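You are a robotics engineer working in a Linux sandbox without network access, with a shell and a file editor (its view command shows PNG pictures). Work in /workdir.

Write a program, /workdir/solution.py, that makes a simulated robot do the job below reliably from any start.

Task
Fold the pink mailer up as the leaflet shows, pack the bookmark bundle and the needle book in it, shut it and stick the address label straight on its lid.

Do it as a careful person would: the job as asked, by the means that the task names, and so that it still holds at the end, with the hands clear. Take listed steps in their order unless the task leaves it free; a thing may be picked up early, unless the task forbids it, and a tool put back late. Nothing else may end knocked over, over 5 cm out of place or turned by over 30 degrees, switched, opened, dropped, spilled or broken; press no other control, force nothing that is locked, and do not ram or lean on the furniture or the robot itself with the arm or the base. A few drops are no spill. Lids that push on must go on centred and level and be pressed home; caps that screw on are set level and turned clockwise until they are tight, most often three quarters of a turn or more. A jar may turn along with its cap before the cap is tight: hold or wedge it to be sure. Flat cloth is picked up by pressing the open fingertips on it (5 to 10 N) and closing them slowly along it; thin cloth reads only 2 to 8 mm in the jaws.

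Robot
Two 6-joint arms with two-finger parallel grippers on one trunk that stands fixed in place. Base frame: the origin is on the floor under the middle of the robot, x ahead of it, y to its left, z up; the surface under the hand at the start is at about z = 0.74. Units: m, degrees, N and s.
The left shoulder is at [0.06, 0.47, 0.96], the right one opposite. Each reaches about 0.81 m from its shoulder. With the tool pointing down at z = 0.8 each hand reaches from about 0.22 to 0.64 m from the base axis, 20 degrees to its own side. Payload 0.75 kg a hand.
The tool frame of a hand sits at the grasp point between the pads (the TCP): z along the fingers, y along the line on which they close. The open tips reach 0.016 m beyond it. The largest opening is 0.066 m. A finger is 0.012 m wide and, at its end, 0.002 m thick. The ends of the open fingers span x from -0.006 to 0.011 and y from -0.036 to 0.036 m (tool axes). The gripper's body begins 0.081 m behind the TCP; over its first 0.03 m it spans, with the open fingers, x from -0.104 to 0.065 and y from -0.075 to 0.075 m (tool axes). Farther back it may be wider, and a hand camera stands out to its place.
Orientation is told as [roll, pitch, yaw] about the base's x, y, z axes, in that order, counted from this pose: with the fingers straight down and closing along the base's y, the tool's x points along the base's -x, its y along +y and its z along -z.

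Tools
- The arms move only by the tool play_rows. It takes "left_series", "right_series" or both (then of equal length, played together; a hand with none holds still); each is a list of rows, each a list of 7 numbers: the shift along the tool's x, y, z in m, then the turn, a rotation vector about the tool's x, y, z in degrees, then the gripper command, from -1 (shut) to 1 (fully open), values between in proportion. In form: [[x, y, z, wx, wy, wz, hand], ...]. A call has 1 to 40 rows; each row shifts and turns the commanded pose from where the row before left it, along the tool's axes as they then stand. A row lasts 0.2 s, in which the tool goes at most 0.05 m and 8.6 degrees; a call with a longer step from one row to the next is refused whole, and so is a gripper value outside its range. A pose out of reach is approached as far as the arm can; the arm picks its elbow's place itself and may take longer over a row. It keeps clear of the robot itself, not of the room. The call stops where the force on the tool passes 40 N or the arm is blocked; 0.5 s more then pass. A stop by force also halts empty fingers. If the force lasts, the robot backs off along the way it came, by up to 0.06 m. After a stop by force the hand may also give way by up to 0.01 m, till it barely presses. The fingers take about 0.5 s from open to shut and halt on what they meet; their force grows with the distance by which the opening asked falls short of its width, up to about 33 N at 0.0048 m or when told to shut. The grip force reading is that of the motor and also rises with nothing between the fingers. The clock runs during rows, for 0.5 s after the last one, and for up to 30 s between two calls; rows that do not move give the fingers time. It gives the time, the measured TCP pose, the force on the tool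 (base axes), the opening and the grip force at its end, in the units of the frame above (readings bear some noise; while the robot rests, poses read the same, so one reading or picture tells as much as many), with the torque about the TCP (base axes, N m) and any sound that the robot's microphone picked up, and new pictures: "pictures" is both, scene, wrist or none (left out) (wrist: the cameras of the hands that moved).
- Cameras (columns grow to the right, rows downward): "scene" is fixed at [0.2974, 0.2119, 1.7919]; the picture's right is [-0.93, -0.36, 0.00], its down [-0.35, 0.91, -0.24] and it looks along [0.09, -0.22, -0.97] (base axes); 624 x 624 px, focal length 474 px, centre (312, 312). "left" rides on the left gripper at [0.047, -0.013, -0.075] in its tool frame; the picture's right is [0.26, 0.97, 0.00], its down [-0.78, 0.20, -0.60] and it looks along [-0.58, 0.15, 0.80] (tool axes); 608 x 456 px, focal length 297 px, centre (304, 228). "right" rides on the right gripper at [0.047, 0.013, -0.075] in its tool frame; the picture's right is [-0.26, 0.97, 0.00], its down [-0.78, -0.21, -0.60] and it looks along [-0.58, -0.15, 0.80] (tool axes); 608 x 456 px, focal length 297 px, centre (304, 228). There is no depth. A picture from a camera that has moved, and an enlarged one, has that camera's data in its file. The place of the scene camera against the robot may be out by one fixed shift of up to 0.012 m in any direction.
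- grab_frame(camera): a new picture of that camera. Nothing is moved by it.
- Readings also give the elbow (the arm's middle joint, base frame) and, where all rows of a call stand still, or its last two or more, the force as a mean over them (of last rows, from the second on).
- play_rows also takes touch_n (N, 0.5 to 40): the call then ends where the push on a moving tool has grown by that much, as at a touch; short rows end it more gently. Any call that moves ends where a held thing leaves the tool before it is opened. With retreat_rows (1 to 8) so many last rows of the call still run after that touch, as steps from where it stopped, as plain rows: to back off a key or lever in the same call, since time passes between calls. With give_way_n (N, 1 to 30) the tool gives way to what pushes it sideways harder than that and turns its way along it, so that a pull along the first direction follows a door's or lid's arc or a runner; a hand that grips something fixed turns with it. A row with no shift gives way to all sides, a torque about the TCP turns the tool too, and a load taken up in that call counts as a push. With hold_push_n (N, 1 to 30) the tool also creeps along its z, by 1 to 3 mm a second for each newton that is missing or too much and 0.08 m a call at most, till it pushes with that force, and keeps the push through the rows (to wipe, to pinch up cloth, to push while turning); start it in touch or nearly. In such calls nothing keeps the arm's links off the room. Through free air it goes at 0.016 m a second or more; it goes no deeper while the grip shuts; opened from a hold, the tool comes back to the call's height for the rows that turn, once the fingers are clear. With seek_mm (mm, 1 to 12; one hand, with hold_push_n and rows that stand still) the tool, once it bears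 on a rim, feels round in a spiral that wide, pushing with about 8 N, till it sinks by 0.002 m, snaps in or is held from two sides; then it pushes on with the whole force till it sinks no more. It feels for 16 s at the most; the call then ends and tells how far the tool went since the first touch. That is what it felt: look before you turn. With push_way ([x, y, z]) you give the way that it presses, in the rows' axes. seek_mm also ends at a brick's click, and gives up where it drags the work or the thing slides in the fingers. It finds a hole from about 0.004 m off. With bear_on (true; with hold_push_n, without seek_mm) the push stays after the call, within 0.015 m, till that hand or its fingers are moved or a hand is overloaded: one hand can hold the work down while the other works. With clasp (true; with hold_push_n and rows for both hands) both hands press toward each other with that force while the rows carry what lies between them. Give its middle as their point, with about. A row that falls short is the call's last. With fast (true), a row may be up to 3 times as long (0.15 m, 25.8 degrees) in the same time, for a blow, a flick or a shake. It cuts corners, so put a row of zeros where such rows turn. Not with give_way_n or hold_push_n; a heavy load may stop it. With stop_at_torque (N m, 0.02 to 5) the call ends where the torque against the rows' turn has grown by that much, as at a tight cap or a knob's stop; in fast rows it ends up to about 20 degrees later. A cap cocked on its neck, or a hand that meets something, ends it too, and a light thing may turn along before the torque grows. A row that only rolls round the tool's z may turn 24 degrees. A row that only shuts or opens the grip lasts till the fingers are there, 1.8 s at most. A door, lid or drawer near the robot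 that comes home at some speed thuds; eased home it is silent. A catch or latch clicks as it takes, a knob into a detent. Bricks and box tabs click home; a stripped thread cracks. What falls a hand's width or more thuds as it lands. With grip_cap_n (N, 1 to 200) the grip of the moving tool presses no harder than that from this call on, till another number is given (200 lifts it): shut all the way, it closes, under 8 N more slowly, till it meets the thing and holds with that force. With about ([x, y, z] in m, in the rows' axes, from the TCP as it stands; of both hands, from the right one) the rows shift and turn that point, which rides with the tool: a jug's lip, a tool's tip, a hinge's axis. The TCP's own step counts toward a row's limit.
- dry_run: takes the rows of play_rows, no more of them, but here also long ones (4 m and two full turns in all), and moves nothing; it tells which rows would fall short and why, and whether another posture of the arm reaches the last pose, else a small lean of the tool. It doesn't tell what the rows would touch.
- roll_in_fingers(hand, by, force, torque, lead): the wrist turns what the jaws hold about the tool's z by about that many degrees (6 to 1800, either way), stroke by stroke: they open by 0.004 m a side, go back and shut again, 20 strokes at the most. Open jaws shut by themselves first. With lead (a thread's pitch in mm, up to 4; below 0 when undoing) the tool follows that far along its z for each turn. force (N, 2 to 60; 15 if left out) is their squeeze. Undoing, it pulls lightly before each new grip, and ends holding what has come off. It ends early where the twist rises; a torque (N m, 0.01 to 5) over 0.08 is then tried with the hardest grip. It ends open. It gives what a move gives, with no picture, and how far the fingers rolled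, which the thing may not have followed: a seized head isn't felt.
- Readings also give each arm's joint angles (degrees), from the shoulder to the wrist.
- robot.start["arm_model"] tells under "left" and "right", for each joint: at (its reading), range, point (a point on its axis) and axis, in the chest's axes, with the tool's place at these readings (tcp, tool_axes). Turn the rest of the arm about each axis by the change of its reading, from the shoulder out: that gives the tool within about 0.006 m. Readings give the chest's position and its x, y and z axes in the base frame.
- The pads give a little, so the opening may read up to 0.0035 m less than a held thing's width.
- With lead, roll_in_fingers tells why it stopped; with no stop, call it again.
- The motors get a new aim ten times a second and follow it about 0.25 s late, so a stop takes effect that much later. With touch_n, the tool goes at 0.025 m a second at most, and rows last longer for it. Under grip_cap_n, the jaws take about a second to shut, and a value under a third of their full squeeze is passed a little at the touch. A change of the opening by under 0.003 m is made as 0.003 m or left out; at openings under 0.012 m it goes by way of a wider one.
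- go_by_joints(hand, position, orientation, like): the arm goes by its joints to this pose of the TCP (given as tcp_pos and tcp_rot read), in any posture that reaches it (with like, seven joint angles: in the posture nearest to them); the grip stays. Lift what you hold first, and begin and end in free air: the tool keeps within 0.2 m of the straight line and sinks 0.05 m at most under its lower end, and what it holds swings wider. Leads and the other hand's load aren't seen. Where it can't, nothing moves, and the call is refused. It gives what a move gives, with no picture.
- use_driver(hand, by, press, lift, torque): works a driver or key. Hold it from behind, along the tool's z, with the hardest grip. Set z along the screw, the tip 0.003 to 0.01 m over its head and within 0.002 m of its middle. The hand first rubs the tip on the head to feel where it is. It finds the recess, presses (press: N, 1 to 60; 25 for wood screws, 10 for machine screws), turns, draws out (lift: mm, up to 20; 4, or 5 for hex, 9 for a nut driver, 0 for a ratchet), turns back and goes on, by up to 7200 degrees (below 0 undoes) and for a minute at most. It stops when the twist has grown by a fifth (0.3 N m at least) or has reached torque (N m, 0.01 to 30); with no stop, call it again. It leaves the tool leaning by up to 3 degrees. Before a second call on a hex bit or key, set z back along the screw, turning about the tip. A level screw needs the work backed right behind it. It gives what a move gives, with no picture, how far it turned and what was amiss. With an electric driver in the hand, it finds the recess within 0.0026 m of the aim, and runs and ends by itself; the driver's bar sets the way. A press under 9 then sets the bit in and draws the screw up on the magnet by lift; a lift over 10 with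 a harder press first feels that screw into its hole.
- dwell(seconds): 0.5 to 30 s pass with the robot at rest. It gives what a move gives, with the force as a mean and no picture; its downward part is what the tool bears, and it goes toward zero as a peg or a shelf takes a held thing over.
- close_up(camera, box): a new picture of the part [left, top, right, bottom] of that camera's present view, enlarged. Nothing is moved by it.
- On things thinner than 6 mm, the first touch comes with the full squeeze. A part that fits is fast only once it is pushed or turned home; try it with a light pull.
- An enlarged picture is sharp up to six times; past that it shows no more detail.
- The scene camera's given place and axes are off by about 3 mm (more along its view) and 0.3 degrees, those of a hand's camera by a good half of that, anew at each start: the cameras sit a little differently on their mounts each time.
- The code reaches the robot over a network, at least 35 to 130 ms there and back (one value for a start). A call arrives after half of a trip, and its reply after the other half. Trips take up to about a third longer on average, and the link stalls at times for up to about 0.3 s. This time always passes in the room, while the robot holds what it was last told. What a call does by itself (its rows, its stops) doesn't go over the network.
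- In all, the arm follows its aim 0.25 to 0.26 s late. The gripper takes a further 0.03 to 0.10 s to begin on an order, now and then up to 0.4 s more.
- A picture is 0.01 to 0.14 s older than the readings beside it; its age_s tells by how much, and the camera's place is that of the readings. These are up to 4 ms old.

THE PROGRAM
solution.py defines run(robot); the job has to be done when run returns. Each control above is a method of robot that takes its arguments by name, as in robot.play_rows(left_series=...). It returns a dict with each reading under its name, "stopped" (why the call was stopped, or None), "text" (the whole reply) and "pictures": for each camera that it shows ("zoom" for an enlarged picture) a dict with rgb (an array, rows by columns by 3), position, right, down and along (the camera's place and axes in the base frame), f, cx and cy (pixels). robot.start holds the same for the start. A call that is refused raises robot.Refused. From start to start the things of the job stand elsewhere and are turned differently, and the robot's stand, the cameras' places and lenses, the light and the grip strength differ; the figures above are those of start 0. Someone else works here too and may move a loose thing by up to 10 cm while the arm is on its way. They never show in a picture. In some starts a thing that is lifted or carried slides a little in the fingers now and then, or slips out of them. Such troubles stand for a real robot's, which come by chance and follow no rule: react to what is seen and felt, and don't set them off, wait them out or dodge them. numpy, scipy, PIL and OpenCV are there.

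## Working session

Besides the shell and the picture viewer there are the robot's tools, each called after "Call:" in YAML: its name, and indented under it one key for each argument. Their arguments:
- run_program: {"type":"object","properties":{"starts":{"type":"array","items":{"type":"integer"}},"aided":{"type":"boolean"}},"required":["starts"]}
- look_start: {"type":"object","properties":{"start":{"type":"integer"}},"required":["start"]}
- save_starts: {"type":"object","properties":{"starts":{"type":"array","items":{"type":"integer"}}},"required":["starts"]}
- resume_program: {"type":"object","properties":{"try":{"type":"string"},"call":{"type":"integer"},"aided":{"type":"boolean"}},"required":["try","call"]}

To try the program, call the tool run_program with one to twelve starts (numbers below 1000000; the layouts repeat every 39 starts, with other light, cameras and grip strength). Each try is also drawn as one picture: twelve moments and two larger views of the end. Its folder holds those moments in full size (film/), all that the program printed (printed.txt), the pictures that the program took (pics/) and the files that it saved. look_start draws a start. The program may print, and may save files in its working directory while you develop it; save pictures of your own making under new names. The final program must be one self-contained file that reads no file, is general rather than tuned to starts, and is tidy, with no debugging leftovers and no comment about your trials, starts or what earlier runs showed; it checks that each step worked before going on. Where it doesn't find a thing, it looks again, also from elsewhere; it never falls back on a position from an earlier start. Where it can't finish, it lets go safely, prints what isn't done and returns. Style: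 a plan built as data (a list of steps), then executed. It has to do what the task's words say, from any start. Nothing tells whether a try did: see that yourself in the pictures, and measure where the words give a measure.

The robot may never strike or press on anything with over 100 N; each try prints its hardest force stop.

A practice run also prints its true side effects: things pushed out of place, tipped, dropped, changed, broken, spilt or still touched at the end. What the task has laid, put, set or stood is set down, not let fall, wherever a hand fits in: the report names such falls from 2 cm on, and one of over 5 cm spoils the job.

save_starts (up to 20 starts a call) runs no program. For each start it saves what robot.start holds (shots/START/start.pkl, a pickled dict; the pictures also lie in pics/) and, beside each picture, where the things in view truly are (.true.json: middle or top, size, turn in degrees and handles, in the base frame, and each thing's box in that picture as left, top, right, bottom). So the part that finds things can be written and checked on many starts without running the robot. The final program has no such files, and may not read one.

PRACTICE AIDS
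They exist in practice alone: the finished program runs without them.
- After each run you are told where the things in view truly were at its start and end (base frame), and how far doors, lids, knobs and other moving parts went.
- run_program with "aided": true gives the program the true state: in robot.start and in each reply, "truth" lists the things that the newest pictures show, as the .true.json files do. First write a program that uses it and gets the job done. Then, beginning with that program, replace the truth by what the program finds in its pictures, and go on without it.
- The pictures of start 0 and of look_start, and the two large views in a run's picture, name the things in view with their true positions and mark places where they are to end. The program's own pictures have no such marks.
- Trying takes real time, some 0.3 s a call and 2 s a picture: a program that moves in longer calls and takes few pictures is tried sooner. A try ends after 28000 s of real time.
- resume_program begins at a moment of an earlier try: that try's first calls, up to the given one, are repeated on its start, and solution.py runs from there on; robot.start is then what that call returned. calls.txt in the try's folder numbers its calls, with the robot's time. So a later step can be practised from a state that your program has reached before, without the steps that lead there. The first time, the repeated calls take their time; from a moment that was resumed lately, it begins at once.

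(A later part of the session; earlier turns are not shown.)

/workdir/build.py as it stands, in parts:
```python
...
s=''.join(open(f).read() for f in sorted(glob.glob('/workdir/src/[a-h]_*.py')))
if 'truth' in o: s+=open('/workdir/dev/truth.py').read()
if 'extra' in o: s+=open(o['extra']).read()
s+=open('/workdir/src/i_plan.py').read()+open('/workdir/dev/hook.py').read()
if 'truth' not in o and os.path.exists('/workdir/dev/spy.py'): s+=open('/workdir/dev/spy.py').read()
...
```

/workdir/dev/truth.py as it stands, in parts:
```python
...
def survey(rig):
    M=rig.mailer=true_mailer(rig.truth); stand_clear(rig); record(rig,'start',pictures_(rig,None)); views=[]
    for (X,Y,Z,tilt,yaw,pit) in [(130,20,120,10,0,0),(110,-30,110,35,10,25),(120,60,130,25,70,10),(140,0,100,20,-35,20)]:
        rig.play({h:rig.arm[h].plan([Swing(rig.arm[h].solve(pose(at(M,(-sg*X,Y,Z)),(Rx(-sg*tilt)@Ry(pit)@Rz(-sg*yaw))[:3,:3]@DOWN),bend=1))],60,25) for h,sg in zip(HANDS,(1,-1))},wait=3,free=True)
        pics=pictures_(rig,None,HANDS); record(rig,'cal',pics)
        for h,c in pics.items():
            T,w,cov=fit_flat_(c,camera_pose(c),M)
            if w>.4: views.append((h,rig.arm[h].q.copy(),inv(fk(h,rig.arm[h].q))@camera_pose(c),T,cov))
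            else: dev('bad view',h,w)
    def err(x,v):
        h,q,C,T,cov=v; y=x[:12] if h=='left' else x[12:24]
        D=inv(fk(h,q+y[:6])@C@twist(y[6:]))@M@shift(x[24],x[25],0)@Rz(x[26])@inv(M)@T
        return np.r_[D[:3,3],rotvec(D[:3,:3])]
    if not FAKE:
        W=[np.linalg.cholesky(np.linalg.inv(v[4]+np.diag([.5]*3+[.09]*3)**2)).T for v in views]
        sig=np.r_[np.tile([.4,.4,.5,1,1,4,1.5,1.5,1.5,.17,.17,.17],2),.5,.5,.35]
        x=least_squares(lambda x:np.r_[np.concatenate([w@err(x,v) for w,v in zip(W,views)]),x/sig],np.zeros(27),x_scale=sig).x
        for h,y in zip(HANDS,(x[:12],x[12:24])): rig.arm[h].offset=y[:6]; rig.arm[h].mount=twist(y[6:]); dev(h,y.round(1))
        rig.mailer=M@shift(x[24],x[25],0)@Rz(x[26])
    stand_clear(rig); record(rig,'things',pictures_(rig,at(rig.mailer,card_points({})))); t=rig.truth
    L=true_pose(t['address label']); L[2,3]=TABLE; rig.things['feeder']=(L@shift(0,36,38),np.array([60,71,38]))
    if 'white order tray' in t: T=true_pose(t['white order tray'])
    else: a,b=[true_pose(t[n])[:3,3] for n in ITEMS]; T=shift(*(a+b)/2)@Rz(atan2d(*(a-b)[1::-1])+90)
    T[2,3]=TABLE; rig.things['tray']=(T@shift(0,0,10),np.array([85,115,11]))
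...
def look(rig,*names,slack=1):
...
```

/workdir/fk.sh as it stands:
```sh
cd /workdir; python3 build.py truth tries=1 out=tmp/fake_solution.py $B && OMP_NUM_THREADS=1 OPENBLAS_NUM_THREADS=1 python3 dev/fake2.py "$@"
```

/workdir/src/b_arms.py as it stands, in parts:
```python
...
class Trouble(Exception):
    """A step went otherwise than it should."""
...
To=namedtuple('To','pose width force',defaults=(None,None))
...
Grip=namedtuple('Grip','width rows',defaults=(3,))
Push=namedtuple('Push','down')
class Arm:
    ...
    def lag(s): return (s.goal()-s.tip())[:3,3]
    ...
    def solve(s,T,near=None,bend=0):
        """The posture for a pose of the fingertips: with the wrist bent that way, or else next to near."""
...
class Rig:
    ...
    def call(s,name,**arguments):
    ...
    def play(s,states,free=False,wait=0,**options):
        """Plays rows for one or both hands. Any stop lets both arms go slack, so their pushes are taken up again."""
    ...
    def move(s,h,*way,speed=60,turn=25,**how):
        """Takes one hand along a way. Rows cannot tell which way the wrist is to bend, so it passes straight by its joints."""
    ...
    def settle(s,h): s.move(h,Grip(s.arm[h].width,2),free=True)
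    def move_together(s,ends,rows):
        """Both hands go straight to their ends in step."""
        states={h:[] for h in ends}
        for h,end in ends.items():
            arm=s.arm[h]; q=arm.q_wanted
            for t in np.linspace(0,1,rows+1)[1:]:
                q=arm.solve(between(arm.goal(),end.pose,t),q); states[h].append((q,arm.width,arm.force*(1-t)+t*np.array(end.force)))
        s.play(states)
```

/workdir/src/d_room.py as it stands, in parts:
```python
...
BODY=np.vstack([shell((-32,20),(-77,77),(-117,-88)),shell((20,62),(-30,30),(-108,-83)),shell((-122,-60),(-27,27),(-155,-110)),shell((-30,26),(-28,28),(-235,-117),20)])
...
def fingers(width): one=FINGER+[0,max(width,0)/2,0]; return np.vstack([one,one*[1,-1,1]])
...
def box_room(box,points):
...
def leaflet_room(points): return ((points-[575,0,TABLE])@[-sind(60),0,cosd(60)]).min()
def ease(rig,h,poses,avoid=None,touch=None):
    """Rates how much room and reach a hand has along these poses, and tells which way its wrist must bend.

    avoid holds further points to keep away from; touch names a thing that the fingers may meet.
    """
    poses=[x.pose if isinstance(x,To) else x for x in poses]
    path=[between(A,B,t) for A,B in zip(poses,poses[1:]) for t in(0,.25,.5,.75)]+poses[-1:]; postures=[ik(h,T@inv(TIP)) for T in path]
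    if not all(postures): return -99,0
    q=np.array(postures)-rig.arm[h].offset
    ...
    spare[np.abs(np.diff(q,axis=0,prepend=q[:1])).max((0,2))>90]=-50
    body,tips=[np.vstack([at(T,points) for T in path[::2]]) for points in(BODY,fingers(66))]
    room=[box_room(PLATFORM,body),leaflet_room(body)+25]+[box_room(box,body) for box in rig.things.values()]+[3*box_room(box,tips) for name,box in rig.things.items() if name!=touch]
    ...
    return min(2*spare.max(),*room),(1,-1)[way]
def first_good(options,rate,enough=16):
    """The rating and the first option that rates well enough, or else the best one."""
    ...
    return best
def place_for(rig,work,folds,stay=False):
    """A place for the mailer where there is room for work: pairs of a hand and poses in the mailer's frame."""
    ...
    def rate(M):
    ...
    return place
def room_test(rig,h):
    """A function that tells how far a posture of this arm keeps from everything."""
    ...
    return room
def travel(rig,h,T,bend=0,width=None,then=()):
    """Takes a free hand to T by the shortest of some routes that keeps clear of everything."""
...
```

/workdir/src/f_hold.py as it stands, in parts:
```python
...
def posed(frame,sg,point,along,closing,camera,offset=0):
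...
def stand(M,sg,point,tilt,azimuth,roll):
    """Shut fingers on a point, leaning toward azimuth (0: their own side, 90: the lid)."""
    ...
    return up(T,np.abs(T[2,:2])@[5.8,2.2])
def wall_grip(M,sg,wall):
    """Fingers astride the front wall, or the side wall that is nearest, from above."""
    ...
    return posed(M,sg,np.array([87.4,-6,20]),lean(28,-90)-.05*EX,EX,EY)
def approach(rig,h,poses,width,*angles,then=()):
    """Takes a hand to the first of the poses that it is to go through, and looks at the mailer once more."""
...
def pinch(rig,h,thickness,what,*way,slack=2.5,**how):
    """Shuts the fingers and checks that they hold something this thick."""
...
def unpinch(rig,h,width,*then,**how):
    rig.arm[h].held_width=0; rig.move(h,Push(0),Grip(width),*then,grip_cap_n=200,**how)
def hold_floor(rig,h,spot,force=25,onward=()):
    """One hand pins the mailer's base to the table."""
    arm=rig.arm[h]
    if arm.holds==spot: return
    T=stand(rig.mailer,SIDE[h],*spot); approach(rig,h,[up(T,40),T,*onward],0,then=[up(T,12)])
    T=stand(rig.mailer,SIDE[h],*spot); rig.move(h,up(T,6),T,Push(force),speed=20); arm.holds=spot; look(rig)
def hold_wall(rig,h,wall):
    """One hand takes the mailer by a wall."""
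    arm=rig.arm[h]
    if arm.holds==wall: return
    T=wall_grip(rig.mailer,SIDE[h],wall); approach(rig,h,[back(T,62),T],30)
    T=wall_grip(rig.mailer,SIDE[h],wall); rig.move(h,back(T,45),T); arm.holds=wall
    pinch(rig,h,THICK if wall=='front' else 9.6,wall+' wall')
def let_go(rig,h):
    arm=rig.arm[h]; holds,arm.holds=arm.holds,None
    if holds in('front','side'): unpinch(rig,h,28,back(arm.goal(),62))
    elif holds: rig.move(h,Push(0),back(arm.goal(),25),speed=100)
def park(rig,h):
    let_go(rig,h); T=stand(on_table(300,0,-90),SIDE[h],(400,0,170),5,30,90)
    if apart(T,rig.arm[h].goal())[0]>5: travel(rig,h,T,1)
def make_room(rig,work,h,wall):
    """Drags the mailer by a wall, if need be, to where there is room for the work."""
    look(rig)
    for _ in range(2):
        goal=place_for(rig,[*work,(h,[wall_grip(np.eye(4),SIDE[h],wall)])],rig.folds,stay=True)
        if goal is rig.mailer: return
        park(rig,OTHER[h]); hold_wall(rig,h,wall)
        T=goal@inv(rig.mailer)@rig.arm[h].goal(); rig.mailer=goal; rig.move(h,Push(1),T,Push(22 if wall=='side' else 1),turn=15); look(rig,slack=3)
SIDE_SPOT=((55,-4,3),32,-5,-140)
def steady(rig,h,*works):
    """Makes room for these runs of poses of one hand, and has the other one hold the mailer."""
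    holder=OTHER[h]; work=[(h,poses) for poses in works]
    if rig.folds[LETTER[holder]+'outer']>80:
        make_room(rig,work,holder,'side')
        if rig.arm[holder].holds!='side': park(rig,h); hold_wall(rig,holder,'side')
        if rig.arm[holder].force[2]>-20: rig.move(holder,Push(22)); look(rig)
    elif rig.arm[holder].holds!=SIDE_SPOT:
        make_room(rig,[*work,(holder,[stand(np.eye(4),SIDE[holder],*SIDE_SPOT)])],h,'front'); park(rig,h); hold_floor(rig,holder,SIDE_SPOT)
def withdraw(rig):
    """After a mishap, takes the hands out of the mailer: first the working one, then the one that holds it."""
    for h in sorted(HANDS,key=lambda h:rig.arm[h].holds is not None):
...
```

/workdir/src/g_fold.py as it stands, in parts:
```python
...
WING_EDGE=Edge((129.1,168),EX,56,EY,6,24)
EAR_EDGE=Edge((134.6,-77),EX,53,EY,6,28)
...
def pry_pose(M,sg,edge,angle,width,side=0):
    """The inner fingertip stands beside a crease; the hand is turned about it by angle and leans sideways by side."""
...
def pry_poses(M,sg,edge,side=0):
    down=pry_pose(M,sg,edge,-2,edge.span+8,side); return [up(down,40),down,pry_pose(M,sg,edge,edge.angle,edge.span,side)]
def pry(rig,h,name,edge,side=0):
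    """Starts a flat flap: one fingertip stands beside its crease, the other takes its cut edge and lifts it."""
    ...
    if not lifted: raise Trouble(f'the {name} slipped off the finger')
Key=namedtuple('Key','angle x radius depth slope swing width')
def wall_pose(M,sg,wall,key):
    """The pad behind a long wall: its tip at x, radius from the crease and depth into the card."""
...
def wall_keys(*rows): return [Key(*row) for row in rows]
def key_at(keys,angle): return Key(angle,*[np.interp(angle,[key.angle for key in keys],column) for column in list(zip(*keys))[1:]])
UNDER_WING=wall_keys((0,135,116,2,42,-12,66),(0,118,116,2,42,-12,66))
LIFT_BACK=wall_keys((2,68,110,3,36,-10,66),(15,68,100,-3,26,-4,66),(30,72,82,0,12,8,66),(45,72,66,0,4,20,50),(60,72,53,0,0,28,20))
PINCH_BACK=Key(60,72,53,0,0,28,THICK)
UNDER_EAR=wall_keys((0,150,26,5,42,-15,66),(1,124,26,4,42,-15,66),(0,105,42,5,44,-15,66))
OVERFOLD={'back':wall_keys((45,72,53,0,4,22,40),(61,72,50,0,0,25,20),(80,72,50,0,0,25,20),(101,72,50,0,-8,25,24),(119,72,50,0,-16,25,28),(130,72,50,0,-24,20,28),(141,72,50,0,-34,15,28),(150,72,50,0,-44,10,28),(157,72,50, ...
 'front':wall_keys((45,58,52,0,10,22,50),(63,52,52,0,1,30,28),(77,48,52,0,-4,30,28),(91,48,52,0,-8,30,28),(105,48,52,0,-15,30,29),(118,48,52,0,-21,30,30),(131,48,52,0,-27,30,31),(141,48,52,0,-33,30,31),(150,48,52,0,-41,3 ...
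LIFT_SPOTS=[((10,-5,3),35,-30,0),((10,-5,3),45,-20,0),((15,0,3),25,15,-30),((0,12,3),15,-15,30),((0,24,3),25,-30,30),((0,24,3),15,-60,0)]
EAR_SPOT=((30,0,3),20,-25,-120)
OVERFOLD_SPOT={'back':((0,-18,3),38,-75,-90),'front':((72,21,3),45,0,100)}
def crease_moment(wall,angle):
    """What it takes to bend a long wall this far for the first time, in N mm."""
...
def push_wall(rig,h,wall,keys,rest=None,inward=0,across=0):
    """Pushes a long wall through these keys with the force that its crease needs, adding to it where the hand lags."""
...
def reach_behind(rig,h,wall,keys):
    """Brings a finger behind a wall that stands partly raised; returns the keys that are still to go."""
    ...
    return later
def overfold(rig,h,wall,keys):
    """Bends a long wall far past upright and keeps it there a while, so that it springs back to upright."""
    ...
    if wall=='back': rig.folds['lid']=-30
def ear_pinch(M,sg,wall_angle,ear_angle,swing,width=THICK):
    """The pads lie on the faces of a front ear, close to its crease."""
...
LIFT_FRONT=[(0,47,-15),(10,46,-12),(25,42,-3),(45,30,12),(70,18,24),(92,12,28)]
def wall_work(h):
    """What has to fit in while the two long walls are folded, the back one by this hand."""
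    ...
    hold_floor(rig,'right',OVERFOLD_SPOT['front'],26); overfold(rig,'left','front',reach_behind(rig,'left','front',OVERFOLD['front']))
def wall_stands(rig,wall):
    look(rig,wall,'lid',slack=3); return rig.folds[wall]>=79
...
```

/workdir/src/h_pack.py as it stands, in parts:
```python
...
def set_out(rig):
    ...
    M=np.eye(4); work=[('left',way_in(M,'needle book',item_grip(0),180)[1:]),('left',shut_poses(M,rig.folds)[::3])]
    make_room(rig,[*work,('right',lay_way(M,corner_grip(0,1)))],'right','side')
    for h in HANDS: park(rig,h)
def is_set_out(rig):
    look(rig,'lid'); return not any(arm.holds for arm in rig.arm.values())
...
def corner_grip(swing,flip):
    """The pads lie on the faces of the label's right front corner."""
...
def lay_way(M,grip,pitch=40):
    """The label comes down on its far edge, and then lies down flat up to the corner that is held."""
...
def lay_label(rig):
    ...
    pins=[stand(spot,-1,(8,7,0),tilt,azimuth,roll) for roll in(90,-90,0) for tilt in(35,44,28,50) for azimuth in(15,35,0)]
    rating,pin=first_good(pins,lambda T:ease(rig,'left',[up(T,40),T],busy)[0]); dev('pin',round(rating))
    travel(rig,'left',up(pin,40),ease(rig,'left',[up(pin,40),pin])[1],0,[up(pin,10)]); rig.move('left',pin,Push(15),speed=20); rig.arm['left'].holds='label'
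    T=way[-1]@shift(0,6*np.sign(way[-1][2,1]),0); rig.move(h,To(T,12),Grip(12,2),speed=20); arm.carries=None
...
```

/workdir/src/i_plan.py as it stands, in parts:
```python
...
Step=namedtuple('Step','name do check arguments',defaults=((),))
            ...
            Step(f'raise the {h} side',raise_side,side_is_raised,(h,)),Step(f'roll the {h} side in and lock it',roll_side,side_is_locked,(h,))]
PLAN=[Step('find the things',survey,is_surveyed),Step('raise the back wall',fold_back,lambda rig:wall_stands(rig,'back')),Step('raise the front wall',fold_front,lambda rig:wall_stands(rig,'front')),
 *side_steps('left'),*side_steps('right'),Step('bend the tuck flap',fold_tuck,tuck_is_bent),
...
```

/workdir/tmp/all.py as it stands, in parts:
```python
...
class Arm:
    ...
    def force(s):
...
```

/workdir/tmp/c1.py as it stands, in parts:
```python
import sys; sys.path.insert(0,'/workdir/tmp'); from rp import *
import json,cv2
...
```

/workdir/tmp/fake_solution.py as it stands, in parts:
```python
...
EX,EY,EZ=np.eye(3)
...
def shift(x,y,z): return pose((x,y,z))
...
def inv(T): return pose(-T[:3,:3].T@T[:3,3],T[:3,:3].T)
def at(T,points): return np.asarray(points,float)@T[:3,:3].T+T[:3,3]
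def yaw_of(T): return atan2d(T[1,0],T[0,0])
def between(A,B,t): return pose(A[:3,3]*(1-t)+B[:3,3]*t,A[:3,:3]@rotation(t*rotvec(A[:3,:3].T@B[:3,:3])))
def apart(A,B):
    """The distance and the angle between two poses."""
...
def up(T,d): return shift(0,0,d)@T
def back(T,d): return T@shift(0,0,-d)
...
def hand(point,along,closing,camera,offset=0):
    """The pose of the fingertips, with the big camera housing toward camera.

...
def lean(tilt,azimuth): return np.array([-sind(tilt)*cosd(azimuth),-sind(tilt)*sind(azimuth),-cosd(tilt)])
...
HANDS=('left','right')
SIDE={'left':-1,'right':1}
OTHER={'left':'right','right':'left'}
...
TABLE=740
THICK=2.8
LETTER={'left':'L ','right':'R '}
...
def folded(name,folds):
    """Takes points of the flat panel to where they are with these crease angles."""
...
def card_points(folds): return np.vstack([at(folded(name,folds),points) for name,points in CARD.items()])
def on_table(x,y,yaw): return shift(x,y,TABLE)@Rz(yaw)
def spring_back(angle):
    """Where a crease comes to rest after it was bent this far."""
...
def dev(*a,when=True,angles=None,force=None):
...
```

```bash
cd /workdir; cat runs/074_start17/log.txt | head -40; cat > tmp/ed1.py <<'EOF'
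import sys; sys.path.insert(0,'/workdir/tmp'); from sub import *
# room
sub('src/d_room.py',"def ease(rig,h,poses,avoid=None,touch=None):","def ease(rig,h,poses,avoid=None,touch=None,width=66):")
sub('src/d_room.py',"for points in(BODY,fingers(66))]","for points in(BODY,fingers(width))]")
cut('src/d_room.py',"def place_for(","def room_test(",'''def place_for(rig,work):
    """A place for the mailer where there is room for work: pairs of a hand and poses in the mailer's frame."""
    card=card_points(rig.folds); best=[-np.inf]
    grid=[(x,y,yaw) for x in(370,355,385,340,305,290) for y in range(-100,221,10) for yaw in(-90,-100,-80,-110)]
    grid.sort(key=lambda p:2*abs(p[0]-370)+abs(p[1]-rig.mailer[1,3])+5*abs(p[2]+90))
    def rate(M,rating):
        for h,poses in work:
            if rating<=best[0]: break
            rating=min(rating,ease(rig,h,[M@T for T in poses])[0])
        best[0]=max(best[0],rating)
        return rating
    def card_room(M): return 3*min(leaflet_room(at(M,card)),*[box_room(box,at(M,card)) for box in rig.things.values()])
    here=rate(rig.mailer,99)
    if here>=11: return rig.mailer
    rating,place=first_good((on_table(*p) for p in grid),lambda M:rate(M,card_room(M)),20)
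    dev('place',round(here),'->',round(rating),place[:2,3],round(yaw_of(place)))
    return place if rating>here+3 else rig.mailer
''')
cut('src/b_arms.py',"    def move_together(",None,"")
cut('src/f_hold.py',"def wall_grip(","def approach(",'''def wall_grip(M,sg):
    """Fingers astride the side wall that is nearest, from above."""
    return posed(M,sg,np.array([87.4,-6,20]),lean(28,-90)-.05*EX,EX,EY)
''')
cut('src/f_hold.py',"def hold_floor(","def withdraw(",'''def hold_floor(rig,h,spot,force=25,onward=()):
    """One hand pins the mailer to the table."""
    arm=rig.arm[h]
    if arm.holds==spot: return
    T=stand(rig.mailer,SIDE[h],*spot); approach(rig,h,[up(T,40),T,*onward],0,then=[up(T,12)])
    T=stand(rig.mailer,SIDE[h],*spot); rig.move(h,up(T,6),T,Push(force),speed=20); arm.holds=spot; dev('hold',h,force=h)
    if arm.lag()[2]<-8: raise Trouble(f'the {h} hand did not get down on the mailer')
def hold_wall(rig,h):
    """One hand takes the mailer by a side wall."""
    arm=rig.arm[h]
    if arm.holds=='wall': return
    park(rig,OTHER[h]); T=wall_grip(rig.mailer,SIDE[h]); approach(rig,h,[back(T,62),T],30)
    T=wall_grip(rig.mailer,SIDE[h]); rig.move(h,back(T,45),T); arm.holds='wall'; pinch(rig,h,9.6,'side wall')
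def let_go(rig,h):
    arm=rig.arm[h]; holds,arm.holds=arm.holds,None
    if holds=='wall': unpinch(rig,h,28,back(arm.goal(),62))
    elif holds: rig.move(h,Push(0),back(arm.goal(),25),speed=100)
def park(rig,h):
    let_go(rig,h); T=stand(on_table(300,0,-90),SIDE[h],(400,0,170),5,30,90)
    if apart(T,rig.arm[h].goal())[0]>5: travel(rig,h,T,1)
def drag(rig,hands,goal):
    """Slides the mailer over the mat with these hands, which pull against the friction of their own push."""
    start=rig.mailer; length,angle=apart(start,goal); shares=np.linspace(0,1,int(max(length/10,angle/3))+4)[1:]; states={h:[] for h in hands}
    for h in hands:
        arm=rig.arm[h]; grip=inv(start)@arm.goal(); q=arm.q_wanted; way=((goal-start)@grip)[:3,3]; pull=-.45*arm.force[2]*way/(np.linalg.norm(way)+3)
        for t in shares:
            q=arm.solve(between(start,goal,t)@grip,q); states[h].append((q,arm.width,arm.force+pull))
    rig.mailer=goal; rig.play(states,wait=2)
    for h in hands: dev('dragged',h,force=h)
SLIDE_SPOTS=[((x,0,3),tilt,azimuth,roll) for x in(170,120) for tilt in(15,30,42) for azimuth in(0,-45,45,-90) for roll in(0,90,-90,180)]
def slide(rig,goal):
    """Both hands press on the flat sides of the blank and slide it to goal."""
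    card=at(rig.mailer,card_points(rig.folds)); raised=cKDTree(np.vstack([card[card[:,2]>TABLE+12],[0,0,0]]))
    for h in HANDS: let_go(rig,h); withdraw_to_side(rig,h)
    for h in HANDS:
        def rate(spot):
            T=stand(rig.mailer,SIDE[h],*spot); return min(ease(rig,h,[up(T,50),T,stand(goal,SIDE[h],*spot)],width=0)[0],ease(rig,h,[T],raised,width=0)[0])
        rating,spot=first_good(SLIDE_SPOTS,rate); dev('slide',h,round(rating),spot); hold_floor(rig,h,spot,14,[stand(goal,SIDE[h],*spot)])
    drag(rig,HANDS,goal)
    for h in HANDS: let_go(rig,h)
def make_room(rig,work,holder=None):
    """Moves the mailer, if need be, to where there is room for the work: by the holder's wall, if that stands."""
    look(rig)
    for _ in range(2):
        goal=place_for(rig,work+([(holder,[wall_grip(np.eye(4),SIDE[holder])])] if holder else []))
        if goal is rig.mailer: return
        if holder: hold_wall(rig,holder); rig.move(holder,Push(1)); drag(rig,[holder],goal); rig.move(holder,Push(22))
        else: slide(rig,goal)
        look(rig,slack=3)
def pin(rig,h,spot,work,force=25):
    """Makes room for the work and has this hand pin the mailer's base."""
    if rig.arm[h].holds!=spot: make_room(rig,[*work,(h,[stand(np.eye(4),SIDE[h],*spot)])]); park(rig,OTHER[h]); hold_floor(rig,h,spot,force); look(rig)
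SIDE_SPOT=((55,-4,3),32,-5,-140)
def steady(rig,h,*works):
    """Makes room for these runs of poses of one hand, and has the other one hold the mailer."""
    holder=OTHER[h]; work=[(h,poses) for poses in works]
    if rig.folds[LETTER[holder]+'outer']<80: return pin(rig,holder,SIDE_SPOT,work)
    make_room(rig,work,holder); hold_wall(rig,holder)
    if rig.arm[holder].force[2]>-20: rig.move(holder,Push(22)); look(rig)
''')
sub('src/f_hold.py',"    for h in HANDS: let_go(rig,h); withdraw_to_side(rig,h)\n","    for h in HANDS: park(rig,h)\n")
sub('src/h_pack.py',"lay_way(M,corner_grip(0,1)))],'right','side')","lay_way(M,corner_grip(0,1)))],'right')")
sub('src/h_pack.py',"rating,pin=first_good(pins,lambda T:ease(rig,'left',[up(T,40),T],busy)[0]); dev('pin',round(rating))","rating,P=first_good(pins,lambda T:ease(rig,'left',[up(T,40),T],busy,width=0)[0]); dev('pin',round(rating))")
sub('src/h_pack.py',"travel(rig,'left',up(pin,40),ease(rig,'left',[up(pin,40),pin])[1],0,[up(pin,10)]); rig.move('left',pin,","travel(rig,'left',up(P,40),ease(rig,'left',[up(P,40),P])[1],0,[up(P,10)]); rig.move('left',P,")
# folding
cut('src/g_fold.py',"def pry(rig,h,name","Key=namedtuple",'''def pry(rig,h,name,edge):
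    """Starts a flat flap: one fingertip stands beside its crease, the other takes its cut edge and lifts it."""
    arm=rig.arm[h]; width=min(66,edge.span+9); side=first_good((0,15,25,35),lambda side:ease(rig,h,pry_poses(rig.mailer,SIDE[h],edge,side))[0])[1]
    def place(angle,width): return pry_pose(rig.mailer,SIDE[h],edge,angle,width,side)
    for roll in(-2,-2.7,-1.3):
        approach(rig,h,pry_poses(rig.mailer,SIDE[h],edge,side),width,name,then=[up(place(roll,width),14)])
        if rig.folds[name]>=6: return
        rig.move(h,up(place(roll,width),6),place(roll,width),Push(2.5*edge.grip+4),speed=20); dev('lag',arm.lag().round(1))
        arm.held_width=edge.span; rig.move(h,To(place(roll,edge.span+1),0),Grip(0,8),grip_cap_n=edge.grip); span=arm.opening; dev('pinch',name,round(span,1))
        if abs(span-edge.span)<7:
            arm.q_wanted=arm.solve(place(roll,span)); rig.folds[name]=edge.angle
            rig.move(h,place(edge.angle,span),turn=15,wait=2); dev('pried',round(arm.opening,1),angles=name); rig.folds[name]=spring_back(edge.angle)
        arm.held_width=0; rig.move(h,Grip(66),Push(0),up(arm.goal(),30),grip_cap_n=200); look(rig,name)
        if rig.folds[name]>=6: return
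    raise Trouble(f'the {name} does not come up')
''')
cut('src/g_fold.py',"LIFT_BACK=","UNDER_EAR=",'''LIFT_BACK=wall_keys((2,68,110,3,36,-10,66),(15,68,100,-3,26,-4,66),(30,72,82,0,12,8,66),(45,72,66,0,4,20,50),(60,72,53,0,0,28,20),(80,72,50,0,0,25,20),(96,72,50,0,-5,25,24))
''')
cut('src/g_fold.py',"LIFT_SPOTS=","EAR_SPOT=","LIFT_SPOT=((10,-5,3),35,-30,0)\n")
cut('src/g_fold.py',"def wall_work(","def wall_stands(",'''def near_hand(rig): return 'left' if rig.mailer[1,3]>-10 else 'right'
def raise_back(rig):
    """Starts the back wall by way of a lid wing."""
    h=near_hand(rig); holder=OTHER[h]; sg=SIDE[h]; wing=LETTER[h]+'wing'; keys=UNDER_WING+LIFT_BACK
    def poses(M): return [wall_pose(M,sg,'back',key) for key in keys]
    M=np.eye(4); make_room(rig,[(h,pry_poses(M,sg,WING_EDGE,15)),(h,poses(M)),(holder,[stand(M,-sg,*LIFT_SPOT)])]); park(rig,holder); look(rig,'back','lid')
    if rig.folds['back']<8:
        pry(rig,h,wing,WING_EDGE); travel(rig,h,up(poses(rig.mailer)[0],60),ease(rig,h,poses(rig.mailer))[1]); hold_floor(rig,holder,LIFT_SPOT,20); look(rig)
        rig.move(h,up(poses(rig.mailer)[0],6),free=True); rig.settle(h)
    else:
        hold_floor(rig,holder,LIFT_SPOT,20); keys=reach_behind(rig,h,'back',LIFT_BACK)
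    push_wall(rig,h,'back',keys); dev('lifted',angles=('back','lid')); rig.folds[wing]=10; leave_wall(rig,h,'back',LIFT_BACK,(70,50),48)
def wall_work(h):
    """What has to fit in while the two long walls are stood up, the back one by this hand."""
    M=np.eye(4); sg=SIDE[h]
    work=[(h,[wall_pose(M,sg,'back',key) for key in OVERFOLD['back'][:-1:2]]),(OTHER[h],[stand(M,-sg,*OVERFOLD_SPOT['back'])])]
    return work
def front_work():
    M=np.eye(4); work=[('left',pry_poses(M,-1,EAR_EDGE)),('left',[wall_pose(M,-1,'front',UNDER_EAR[0])]+[ear_pinch(M,-1,*key) for key in LIFT_FRONT]),('left',[wall_pose(M,-1,'front',key) for key in OVERFOLD['front'][:-1:3]])]
    return work+[('right',[stand(M,1,*spot)]) for spot in(EAR_SPOT,OVERFOLD_SPOT['front'])]
def stand_back(rig):
    h=near_hand(rig); look(rig,'back','lid'); pin(rig,OTHER[h],OVERFOLD_SPOT['back'],wall_work(h)+front_work(),27); overfold(rig,h,'back')
def raise_front(rig):
    """Starts the front wall by its left ear."""
    h='left'; ear='L front ear'; arm=rig.arm[h]; make_room(rig,front_work()); park(rig,'right'); look(rig,'front')
    if rig.folds['front']<7: pry(rig,h,ear,EAR_EDGE)
    keys=[key._replace(angle=max(key.angle,rig.folds['front']-3)) for key in UNDER_EAR]; lift=[key for key in LIFT_FRONT if key[0]>keys[0].angle+3]; start=(keys[0].angle,*LIFT_FRONT[0][1:])
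    poses=[wall_pose(rig.mailer,-1,'front',key) for key in keys]+[ear_pinch(rig.mailer,-1,*key) for key in lift]
    travel(rig,h,shift(0,30,60)@poses[0],ease(rig,h,poses)[1],66); hold_floor(rig,'right',EAR_SPOT); look(rig)
    rig.move(h,up(wall_pose(rig.mailer,-1,'front',keys[0]),4),free=True); rig.settle(h)
    rig.folds[ear]=47; rig.move(h,*[wall_pose(rig.mailer,-1,'front',key) for key in keys],ear_pinch(rig.mailer,-1,*start,66),To(ear_pinch(rig.mailer,-1,*start,4),4),speed=40); pinch(rig,h,THICK,'front ear')
    for key in lift:
        rig.folds.update({'front':key[0],ear:key[1]}); normal=(rig.mailer@folded('front',rig.folds))[:3,2]
        rig.move(h,To(ear_pinch(rig.mailer,-1,*key),None,normal*crease_moment('front',key[0])/42),speed=40,turn=15); dev('lift',key[0],round(arm.opening,1),angles='front',force=h)
    rig.folds.update({'front':45,ear:20}); T=ear_pinch(rig.mailer,-1,45,22,16); rig.move(h,To(T,None,(0,0,0))); unpinch(rig,h,26,back(T,55))
def stand_front(rig):
    hold_floor(rig,'right',OVERFOLD_SPOT['front'],26); overfold(rig,'left','front')
def wall_is_raised(rig,wall):
    look(rig,wall,'lid',slack=3); return rig.folds[wall]>=33
''')
cut('src/g_fold.py',"def overfold(","def ear_pinch(",'''def leave_wall(rig,h,wall,keys,angles,rest):
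    """Lets a long wall spring back through these angles, and takes the hand away from it."""
    push_wall(rig,h,wall,[key_at(keys,angle)._replace(width=38) for angle in angles],rest); rig.folds[wall]=rest-3
    T=wall_pose(rig.mailer,SIDE[h],wall,key_at(keys,rest-2)._replace(depth=-22,width=44)); rig.move(h,To(T,44,(0,0,0)),back(T,100))
def overfold(rig,h,wall):
    """Bends a long wall far past upright and keeps it there a while, so that it springs back to upright."""
    push_wall(rig,h,wall,reach_behind(rig,h,wall,OVERFOLD[wall]),inward=3.5,across=.6*(wall=='front')); dev('overfolded',angles=wall); rig.call('dwell',seconds=30)
    leave_wall(rig,h,wall,OVERFOLD[wall],(125,91),88); rig.folds.update({'L '+wall+' ear':-22,'R '+wall+' ear':-22})
    if wall=='back': rig.folds['lid']=-30
''')
sub('src/i_plan.py',"Step('raise the back wall',fold_back,lambda rig:wall_stands(rig,'back')),Step('raise the front wall',fold_front,lambda rig:wall_stands(rig,'front')),",
"Step('raise the back wall',raise_back,lambda rig:wall_is_raised(rig,'back')),Step('stand the back wall up',stand_back,lambda rig:wall_stands(rig,'back')),\n Step('raise the front wall',raise_front,lambda rig:wall_is_raised(rig,'front')),Step('stand the front wall up',stand_front,lambda rig:wall_stands(rig,'front')),")
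sub('dev/truth.py',"at(M,(-sg*X,Y,Z))","at(on_table(np.clip(M[0,3],320,380),M[1,3],-90),(-sg*X,Y,Z))")
EOF
python3 tmp/ed1.py && B="stop=6" sh fk.sh 24 17 3 10 -n
```

```text
0 0 == 0 find the things
17 20 left [-0.8 -0.  -0.   2.2 -0.   5.1 -1.5 -1.3 -1.5  0.1  0.   0.1]
17 20 right [ 0.1  0.4 -0.7  0.   0.8 -0.5 -0.9  0.7  2.3  0.  -0.1 -0. ]
22 26 == 1 test
26 35 drag 6 66 (-40, 0) 0 lag[ 9 -6 -1] F[ 7 18  0]
30 37 look (-6.7,15.0,-0.4)
34 43 drag 14 66 (0, 40) 0 lag[-9  2 -2] F[10 15  4]
38 45 look (14.7,2.2,-1.0)
42 51 drag 10 66 (0, 0) 20 lag[-2  0 -1] F[ 0  1 13]
46 53 look (-11.7,5.0,-19.0)
50 59 drag 25 66 (-30, 0) 0 lag[ 14 -11  -1] F[ 5 17  8]
54 61 look (-11.5,10.9,-1.0)
58 67 drag 12 0 (30, 0) 0 lag[-13   8  -1] F[ -5 -18  13]
62 69 look (9.7,-7.2,-1.0)
68 80 look (0.0,0.0,-0.0)
72 81 look (0.0,0.0,-0.0)
72 81 holder lag[  0  -3 -26] F[3 1 3]
73 86 flip -1 [  9.  19. 100. -69. 109. 120.] 5 lag[-1  2  5] F[ 7 -7  0]
73 86 holder lag[  0  -3 -26] F[1 0 3]
74 87 flip 1 [  9.  19.  99. -69. 110. 119.] 1 lag[0 0 1] F[ 1  0 -6]
74 87 holder lag[  0  -3 -26] F[1 1 3]
75 88 flip -1 [  9.  19.  99. -69. 110. 119.] 1 lag[-1  0  0] F[-1  1 -6]
75 88 holder lag[  0  -3 -26] F[2 1 3]
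76 89 flip 1 [  9.  19.  99. -69. 109. 119.] 1 lag[ 0 -1  0] F[-6  7 -2]
76 89 holder lag[  0  -3 -26] F[2 0 2]
76 89 == end
24: sim 362s flips 5
  find the things: == 0 find the things
  raise the back wall: == 1 raise the back wall
  raise the back wall: place 7 -> 10 [305. 100.] -100
  raise the back wall: lag [ 0.  0. -0.]
  raise the back wall: pinch L wing 56.0
  raise the back wall: pried 56.0
  raise the back wall: hold right
  raise the back wall: push 0 -0.0
  raise the back wall: push 0 -0.0
  raise the back wall: push 2 -0.0
  raise the back wall: push 15 -0.0
  raise the back wall: push 30 -0.0
  raise the back wall: push 45 -0.0
  raise the back wall: push 60 -0.0
  raise the back wall: push 80 -0.0
  raise the back wall: push 96 -0.0
  raise the back wall: lifted
  raise the back wall: push 70 -0.0
  raise the back wall: push 50 -0.0
   raise the back wall: leave_wall/raise_back 11 l.rail/tray:2 l.cam/tray:2
  stand the back wall up: == 2 stand the back wall up
  stand the back wall up: place -12 -> 20 [385.  80.] -90
  stand the back wall up: slide left 16 ((170, 0, 3), 15, 0, 0)
  stand the back wall up: hold left
  stand the back wall up: slide right 16 ((170, 0, 3), 15, 0, 0)
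  stand the back wall up: hold right
  stand the back wall up: dragged left
  stand the back wall up: dragged right
  stand the back wall up: hold right
  stand the back wall up: by joints [-0. -0.  0. -0. -0.  0.]
   stand the back wall up: travel/approach/reach_behind/overfold/stand_back 17 l.rail/tray:-4 l.cam/tray:-5
   stand the back wall up: approach/reach_behind/overfold/stand_back 2 l.rail/tray:-4 l.cam/tray:-5
   stand the back wall up: reach_behind/overfold/stand_back 8 l.rail/tray:-4 l.cam/tray:-5
  stand the back wall up: push 61 0.0
  stand the back wall up: push 80 -0.0
  stand the back wall up: push 101 0.0
  stand the back wall up: push 119 0.0
  stand the back wall up: push 130 0.0
  stand the back wall up: push 141 0.0
  stand the back wall up: push 150 0.0
  stand the back wall up: push 157 0.0
  stand the back wall up: push 158 0.0
  stand the back wall up: overfolded
  stand the back wall up: push 125 0.0
  stand the back wall up: push 91 -0.0
  raise the front wall: == 3 raise the front wall
  raise the front wall: by joints [-0.  0. -0.  0.  0. -0.]
  raise the front wall: lag [0. 0. 0.]
  raise the front wall: pinch L front ear 53.0
  raise the front wall: pried 53.0
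  raise the front wall: by joints [ 0. -0.  0.  0.  0. -0.]
  raise the front wall: hold right
  raise the front wall: pinch front ear 2.8
  raise the front wall: lift 10 2.8
  raise the front wall: lift 25 2.8
  raise the front wall: lift 45 2.8
  raise the front wall: lift 70 2.8
  raise the front wall: lift 92 2.8
  stand the front wall u: == 4 stand the front wall up
  stand the front wall u: hold right
  stand the front wall u: push 63 0.0
  stand the front wall u: push 77 0.0
  stand the front wall u: push 91 0.0
  stand the front wall u: push 105 0.0
  stand the front wall u: push 118 0.0
  stand the front wall u: push 131 -0.0
  stand the front wall u: push 141 -0.0
  stand the front wall u: push 150 -0.0
   stand the front wall u: push_wall/overfold/stand_front 2 l.D405/lid:-1 l.D405/L wing:-2
  stand the front wall u: push 154 -0.0
   stand the front wall u: push_wall/overfold/stand_front 1 l.D405/lid:-1 l.D405/L wing:-3
  stand the front wall u: push 154.1 -0.0
  stand the front wall u: overfolded
  stand the front wall u: push 125 0.0
  stand the front wall u: push 91 0.0
  fold the left front ea: == 5 fold the left front ear in
  fold the left front ea: place -4 -> 20 [370.  30.] -90
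  fold the left front ea: by joints [0. 0. 0. 0. 0. 0.]
  fold the left front ea: slide left 16 ((170, 0, 3), 15, 0, 0)
  fold the left front ea: hold left
  fold the left front ea: slide right 16 ((170, 0, 3), 15, -45, 90)
  fold the left front ea: hold right
  fold the left front ea: dragged left
  fold the left front ea: dragged right
  fold the left front ea: hold right
  fold the left front ea: by joints [ 0.  0.  0. -0. -0.  0.]
  fold the left front ea: squeezed 13.0
  fold the left front ea: == end
17: sim 387s flips 5
  find the things: == 0 find the things
  raise the back wall: == 1 raise the back wall
  raise the back wall: place -99 -> 9 [305.  40.] -110
  raise the back wall: slide left 16 ((170, 0, 3), 15, 0, 0)
  raise the back wall: hold left
  raise the back wall: slide right 16 ((170, 0, 3), 15, 45, 90)
  raise the back wall: hold right
  raise the back wall: dragged left
  raise the back wall: dragged right
  raise the back wall: place 9 -> 9 [305.  40.] -110
  raise the back wall: lag [0. 0. 0.]
  raise the back wall: pinch L wing 56.0
  raise the back wall: pried 56.0
  raise the back wall: hold right
   raise the back wall: raise_back 5 l.hand/leaflet:-13
   raise the back wall: raise_back 2 l.hand/leaflet:-13
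   raise the back wall: push_wall/raise_back 1 l.hand/leaflet:-16
  raise the back wall: push 0 0.0
   raise the back wall: push_wall/raise_back 3 l.hand/leaflet:-15
  raise the back wall: push 0 0.0
   raise the back wall: push_wall/raise_back 7 l.hand/leaflet:-9
  raise the back wall: push 2 0.0
  raise the back wall: push 15 0.0
  raise the back wall: push 30 0.0
  raise the back wall: push 45 0.0
  raise the back wall: push 60 0.0
  raise the back wall: push 80 0.0
  raise the back wall: push 96 0.0
  raise the back wall: lifted
  raise the back wall: push 70 0.0
  raise the back wall: push 50 0.0
  stand the back wall up: == 2 stand the back wall up
  stand the back wall up: place -26 -> 15 [370.  10.] -90
  stand the back wall up: slide left 16 ((170, 0, 3), 15, 0, 0)
  stand the back wall up: hold left
  stand the back wall up: slide right 16 ((120, 0, 3), 15, 0, 90)
  stand the back wall up: hold right
  stand the back wall up: dragged left
  stand the back wall up: dragged right
  stand the back wall up: hold right
  stand the back wall up: by joints [ 0. -0.  0. -0. -0.  0.]
   stand the back wall up: travel/approach/reach_behind/overfold/stand_back 16 l.cam/tray:-5
   stand the back wall up: approach/reach_behind/overfold/stand_back 2 l.cam/tray:-5
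   stand the back wall up: reach_behind/overfold/stand_back 8 l.cam/tray:-5
  stand the back wall up: push 61 -0.0
  stand the back wall up: push 80 -0.0
  stand the back wall up: push 101 -0.0
  stand the back wall up: push 119 -0.0
  stand the back wall up: push 130 -0.0
  stand the back wall up: push 141 -0.0
  stand the back wall up: push 150 -0.0
  stand the back wall up: push 157 -0.0
  stand the back wall up: push 158 -0.0
  stand the back wall up: overfolded
  stand the back wall up: push 125 -0.0
  stand the back wall up: push 91 -0.0
  raise the front wall: == 3 raise the front wall
  raise the front wall: by joints [ 0. -0.  0.  0. -0. -0.]
  raise the front wall: lag [-0.  0. -0.]
  raise the front wall: pinch L front ear 53.0
  raise the front wall: pried 53.0
  raise the front wall: by joints [-0. -0.  0.  0.  0. -0.]
  raise the front wall: hold right
  raise the front wall: pinch front ear 2.8
  raise the front wall: lift 10 2.8
  raise the front wall: lift 25 2.8
  raise the front wall: lift 45 2.8
  raise the front wall: lift 70 2.8
  raise the front wall: lift 92 2.8
  stand the front wall u: == 4 stand the front wall up
  stand the front wall u: hold right
   stand the front wall u: travel/approach/reach_behind/overfold/stand_front 4 l.cam/tray:2
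   stand the front wall u: approach/reach_behind/overfold/stand_front 2 l.cam/tray:2
   stand the front wall u: reach_behind/overfold/stand_front 9 l.cam/tray:2
  stand the front wall u: push 63 0.0
  stand the front wall u: push 77 -0.0
  stand the front wall u: push 91 -0.0
  stand the front wall u: push 105 0.0
  stand the front wall u: push 118 0.0
  stand the front wall u: push 131 0.0
  stand the front wall u: push 141 0.0
  stand the front wall u: push 150 0.0
   stand the front wall u: push_wall/overfold/stand_front 2 l.D405/lid:-1 l.D405/L wing:-2
  stand the front wall u: push 154 0.0
   stand the front wall u: push_wall/overfold/stand_front 1 l.D405/lid:-1 l.D405/L wing:-3
  stand the front wall u: push 154.1 0.0
  stand the front wall u: overfolded
  stand the front wall u: push 125 0.0
  stand the front wall u: push 91 -0.0
  fold the left front ea: == 5 fold the left front ear in
  fold the left front ea: place -2 -> 5 [385. -10.] -90
  fold the left front ea: by joints [-0.  0.  0.  0. -0. -0.]
  fold the left front ea: tight way right -2
  fold the left front ea: slide left 16 ((170, 0, 3), 15, 0, 0)
  fold the left front ea: hold left
  fold the left front ea: slide right 16 ((120, 0, 3), 15, -45, 0)
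  fold the left front ea: hold right
  fold the left front ea: dragged left
  fold the left front ea: dragged right
  fold the left front ea: place 5 -> 5 [385. -10.] -90
  fold the left front ea: hold right
  fold the left front ea: by joints [-0. -0.  0. -0.  0.  0.]
  fold the left front ea: squeezed 13.0
  fold the left front ea: == end
3: sim 372s flips 6
  find the things: == 0 find the things
  raise the back wall: == 1 raise the back wall
  raise the back wall: place 10 -> 10 [290.  10.] -90
  raise the back wall: lag [0. 0. 0.]
  raise the back wall: pinch R wing 56.0
  raise the back wall: pried 56.0
  raise the back wall: by joints [-0.  0.  0. -0. -0.  0.]
  raise the back wall: hold left
  raise the back wall: push 0 0.0
  raise the back wall: push 0 0.0
  raise the back wall: push 2 0.0
  raise the back wall: push 15 0.0
  raise the back wall: push 30 0.0
  raise the back wall: push 45 0.0
  raise the back wall: push 60 0.0
  raise the back wall: push 80 0.0
  raise the back wall: push 96 0.0
  raise the back wall: lifted
  raise the back wall: push 70 0.0
  raise the back wall: push 50 0.0
   raise the back wall: leave_wall/raise_back 11 r.rail/feeder:-7
  stand the back wall up: == 2 stand the back wall up
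  stand the back wall up: place -5 -> 15 [370. -40.] -90
   stand the back wall up: let_go/park/slide/make_room/pin/stand_back 5 r.rail/feeder:-7
   stand the back wall up: travel/park/slide/make_room/pin/stand_back 15 r.rail/feeder:-7
   stand the back wall up: travel/park/slide/make_room/pin/stand_back 14 r.rail/feeder:-7
  stand the back wall up: by joints [ 0. -0.  0.  0.  0. -0.]
  stand the back wall up: slide left 16 ((170, 0, 3), 15, 0, 0)
  stand the back wall up: hold left
  stand the back wall up: slide right 16 ((170, 0, 3), 15, 45, 0)
  stand the back wall up: hold right
  stand the back wall up: dragged left
  stand the back wall up: dragged right
  stand the back wall up: hold left
  stand the back wall up: by joints [ 0.  0.  0.  0.  0. -0.]
   stand the back wall up: travel/approach/reach_behind/overfold/stand_back 16 r.wrist/feeder:-3
   stand the back wall up: approach/reach_behind/overfold/stand_back 2 r.wrist/feeder:-3
   stand the back wall up: reach_behind/overfold/stand_back 8 r.wrist/feeder:-3
  stand the back wall up: push 61 0.0
  stand the back wall up: push 80 0.0
  stand the back wall up: push 101 0.0
  stand the back wall up: push 119 0.0
  stand the back wall up: push 130 0.0
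  stand the back wall up: push 141 0.0
  stand the back wall up: push 150 0.0
  stand the back wall up: push 157 0.0
  stand the back wall up: push 158 0.0
  stand the back wall up: overfolded
  stand the back wall up: push 125 -0.0
  stand the back wall up: push 91 -0.0
  raise the front wall: == 3 raise the front wall
  raise the front wall: by joints [-0.  0.  0.  0.  0. -0.]
  raise the front wall: lag [-0.  0. -0.]
  raise the front wall: pinch L front ear 53.0
  raise the front wall: pried 53.0
  raise the front wall: by joints [-0. -0.  0. -0.  0.  0.]
  raise the front wall: hold right
  raise the front wall: pinch front ear 2.8
  raise the front wall: lift 10 2.8
  raise the front wall: lift 25 2.8
  raise the front wall: lift 45 2.8
  raise the front wall: lift 70 2.8
  raise the front wall: lift 92 2.8
  stand the front wall u: == 4 stand the front wall up
  stand the front wall u: hold right
  stand the front wall u: push 63 0.0
  stand the front wall u: push 77 -0.0
  stand the front wall u: push 91 -0.0
  stand the front wall u: push 105 -0.0
  stand the front wall u: push 118 0.0
  stand the front wall u: push 131 0.0
  stand the front wall u: push 141 0.0
  stand the front wall u: push 150 0.0
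   stand the front wall u: push_wall/overfold/stand_front 2 l.D405/lid:-1 l.D405/L wing:-1
  stand the front wall u: push 154 0.0
   stand the front wall u: push_wall/overfold/stand_front 1 l.D405/lid:-1 l.D405/L wing:-1
  stand the front wall u: push 154.1 0.0
  stand the front wall u: overfolded
  stand the front wall u: push 125 -0.0
  stand the front wall u: push 91 -0.0
  fold the left front ea: == 5 fold the left front ear in
  fold the left front ea: place -4 -> 5 [ 340. -100.] -100
  fold the left front ea: by joints [-0.  0.  0.  0.  0.  0.]
  fold the left front ea: slide left 16 ((170, 0, 3), 15, 0, 0)
  fold the left front ea: hold left
  fold the left front ea: slide right 16 ((170, 0, 3), 15, 0, 0)
  fold the left front ea: hold right
  fold the left front ea: dragged left
  fold the left front ea: dragged right
  fold the left front ea: place 5 -> 5 [ 340. -100.] -100
  fold the left front ea: hold right
  fold the left front ea: squeezed 13.0
  fold the left front ea: == end
10: sim 372s flips 7
  find the things: == 0 find the things
  raise the back wall: == 1 raise the back wall
  raise the back wall: lag [ 0. -0. -0.]
  raise the back wall: pinch L wing 56.0
  raise the back wall: pried 56.0
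  raise the back wall: by joints [-0.  0.  0. -0.  0.  0.]
  raise the back wall: hold right
  raise the back wall: push 0 0.0
  raise the back wall: push 0 0.0
  raise the back wall: push 2 0.0
  raise the back wall: push 15 -0.0
  raise the back wall: push 30 -0.0
  raise the back wall: push 45 -0.0
  raise the back wall: push 60 -0.0
  raise the back wall: push 80 0.0
  raise the back wall: push 96 0.0
  raise the back wall: lifted
  raise the back wall: push 70 -0.0
  raise the back wall: push 50 -0.0
  stand the back wall up: == 2 stand the back wall up
  stand the back wall up: place -40 -> 20 [385.  60.] -90
  stand the back wall up: by joints [-0.  0.  0.  0.  0. -0.]
  stand the back wall up: slide left 16 ((170, 0, 3), 30, 45, 180)
  stand the back wall up: hold left
  stand the back wall up: slide right 16 ((170, 0, 3), 15, 0, 0)
  stand the back wall up: hold right
  stand the back wall up: dragged left
  stand the back wall up: dragged right
  stand the back wall up: hold right
  stand the back wall up: by joints [-0.  0.  0.  0.  0. -0.]
   stand the back wall up: travel/approach/reach_behind/overfold/stand_back 17 l.rail/tray:-7 l.cam/tray:-8
   stand the back wall up: approach/reach_behind/overfold/stand_back 2 l.rail/tray:-7 l.cam/tray:-8
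   stand the back wall up: reach_behind/overfold/stand_back 8 l.rail/tray:-7 l.cam/tray:-8
  stand the back wall up: push 61 0.0
  stand the back wall up: push 80 0.0
  stand the back wall up: push 101 0.0
  stand the back wall up: push 119 0.0
  stand the back wall up: push 130 0.0
  stand the back wall up: push 141 0.0
  stand the back wall up: push 150 0.0
  stand the back wall up: push 157 -0.0
  stand the back wall up: push 158 -0.0
  stand the back wall up: overfolded
  stand the back wall up: push 125 0.0
  stand the back wall up: push 91 0.0
  raise the front wall: == 3 raise the front wall
  raise the front wall: by joints [ 0.  0.  0.  0. -0. -0.]
  raise the front wall: lag [0. 0. 0.]
  raise the front wall: pinch L front ear 53.0
  raise the front wall: pried 53.0
  raise the front wall: by joints [-0. -0.  0. -0.  0.  0.]
  raise the front wall: hold right
  raise the front wall: pinch front ear 2.8
  raise the front wall: lift 10 2.8
  raise the front wall: lift 25 2.8
  raise the front wall: lift 45 2.8
  raise the front wall: lift 70 2.8
  raise the front wall: lift 92 2.8
  stand the front wall u: == 4 stand the front wall up
  stand the front wall u: hold right
  stand the front wall u: push 63 0.0
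  stand the front wall u: push 77 0.0
  stand the front wall u: push 91 0.0
  stand the front wall u: push 105 0.0
  stand the front wall u: push 118 0.0
  stand the front wall u: push 131 -0.0
  stand the front wall u: push 141 -0.0
  stand the front wall u: push 150 -0.0
   stand the front wall u: push_wall/overfold/stand_front 2 l.D405/lid:-1 l.D405/L wing:-2
  stand the front wall u: push 154 -0.0
   stand the front wall u: push_wall/overfold/stand_front 1 l.D405/lid:-1 l.D405/L wing:-3
  stand the front wall u: push 154.1 -0.0
  stand the front wall u: overfolded
  stand the front wall u: push 125 -0.0
  stand the front wall u: push 91 -0.0
  fold the left front ea: == 5 fold the left front ear in
  fold the left front ea: place -4 -> 20 [370. -30.] -90
  fold the left front ea: by joints [ 0. -0.  0. -0.  0.  0.]
  fold the left front ea: slide left 16 ((170, 0, 3), 15, 0, 0)
  fold the left front ea: hold left
  fold the left front ea: slide right 16 ((120, 0, 3), 15, -45, 0)
  fold the left front ea: hold right
  fold the left front ea: dragged left
  fold the left front ea: dragged right
  fold the left front ea: hold right
  fold the left front ea: by joints [ 0. -0.  0.  0. -0. -0.]
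  fold the left front ea: squeezed 13.0
  fold the left front ea: == end
```

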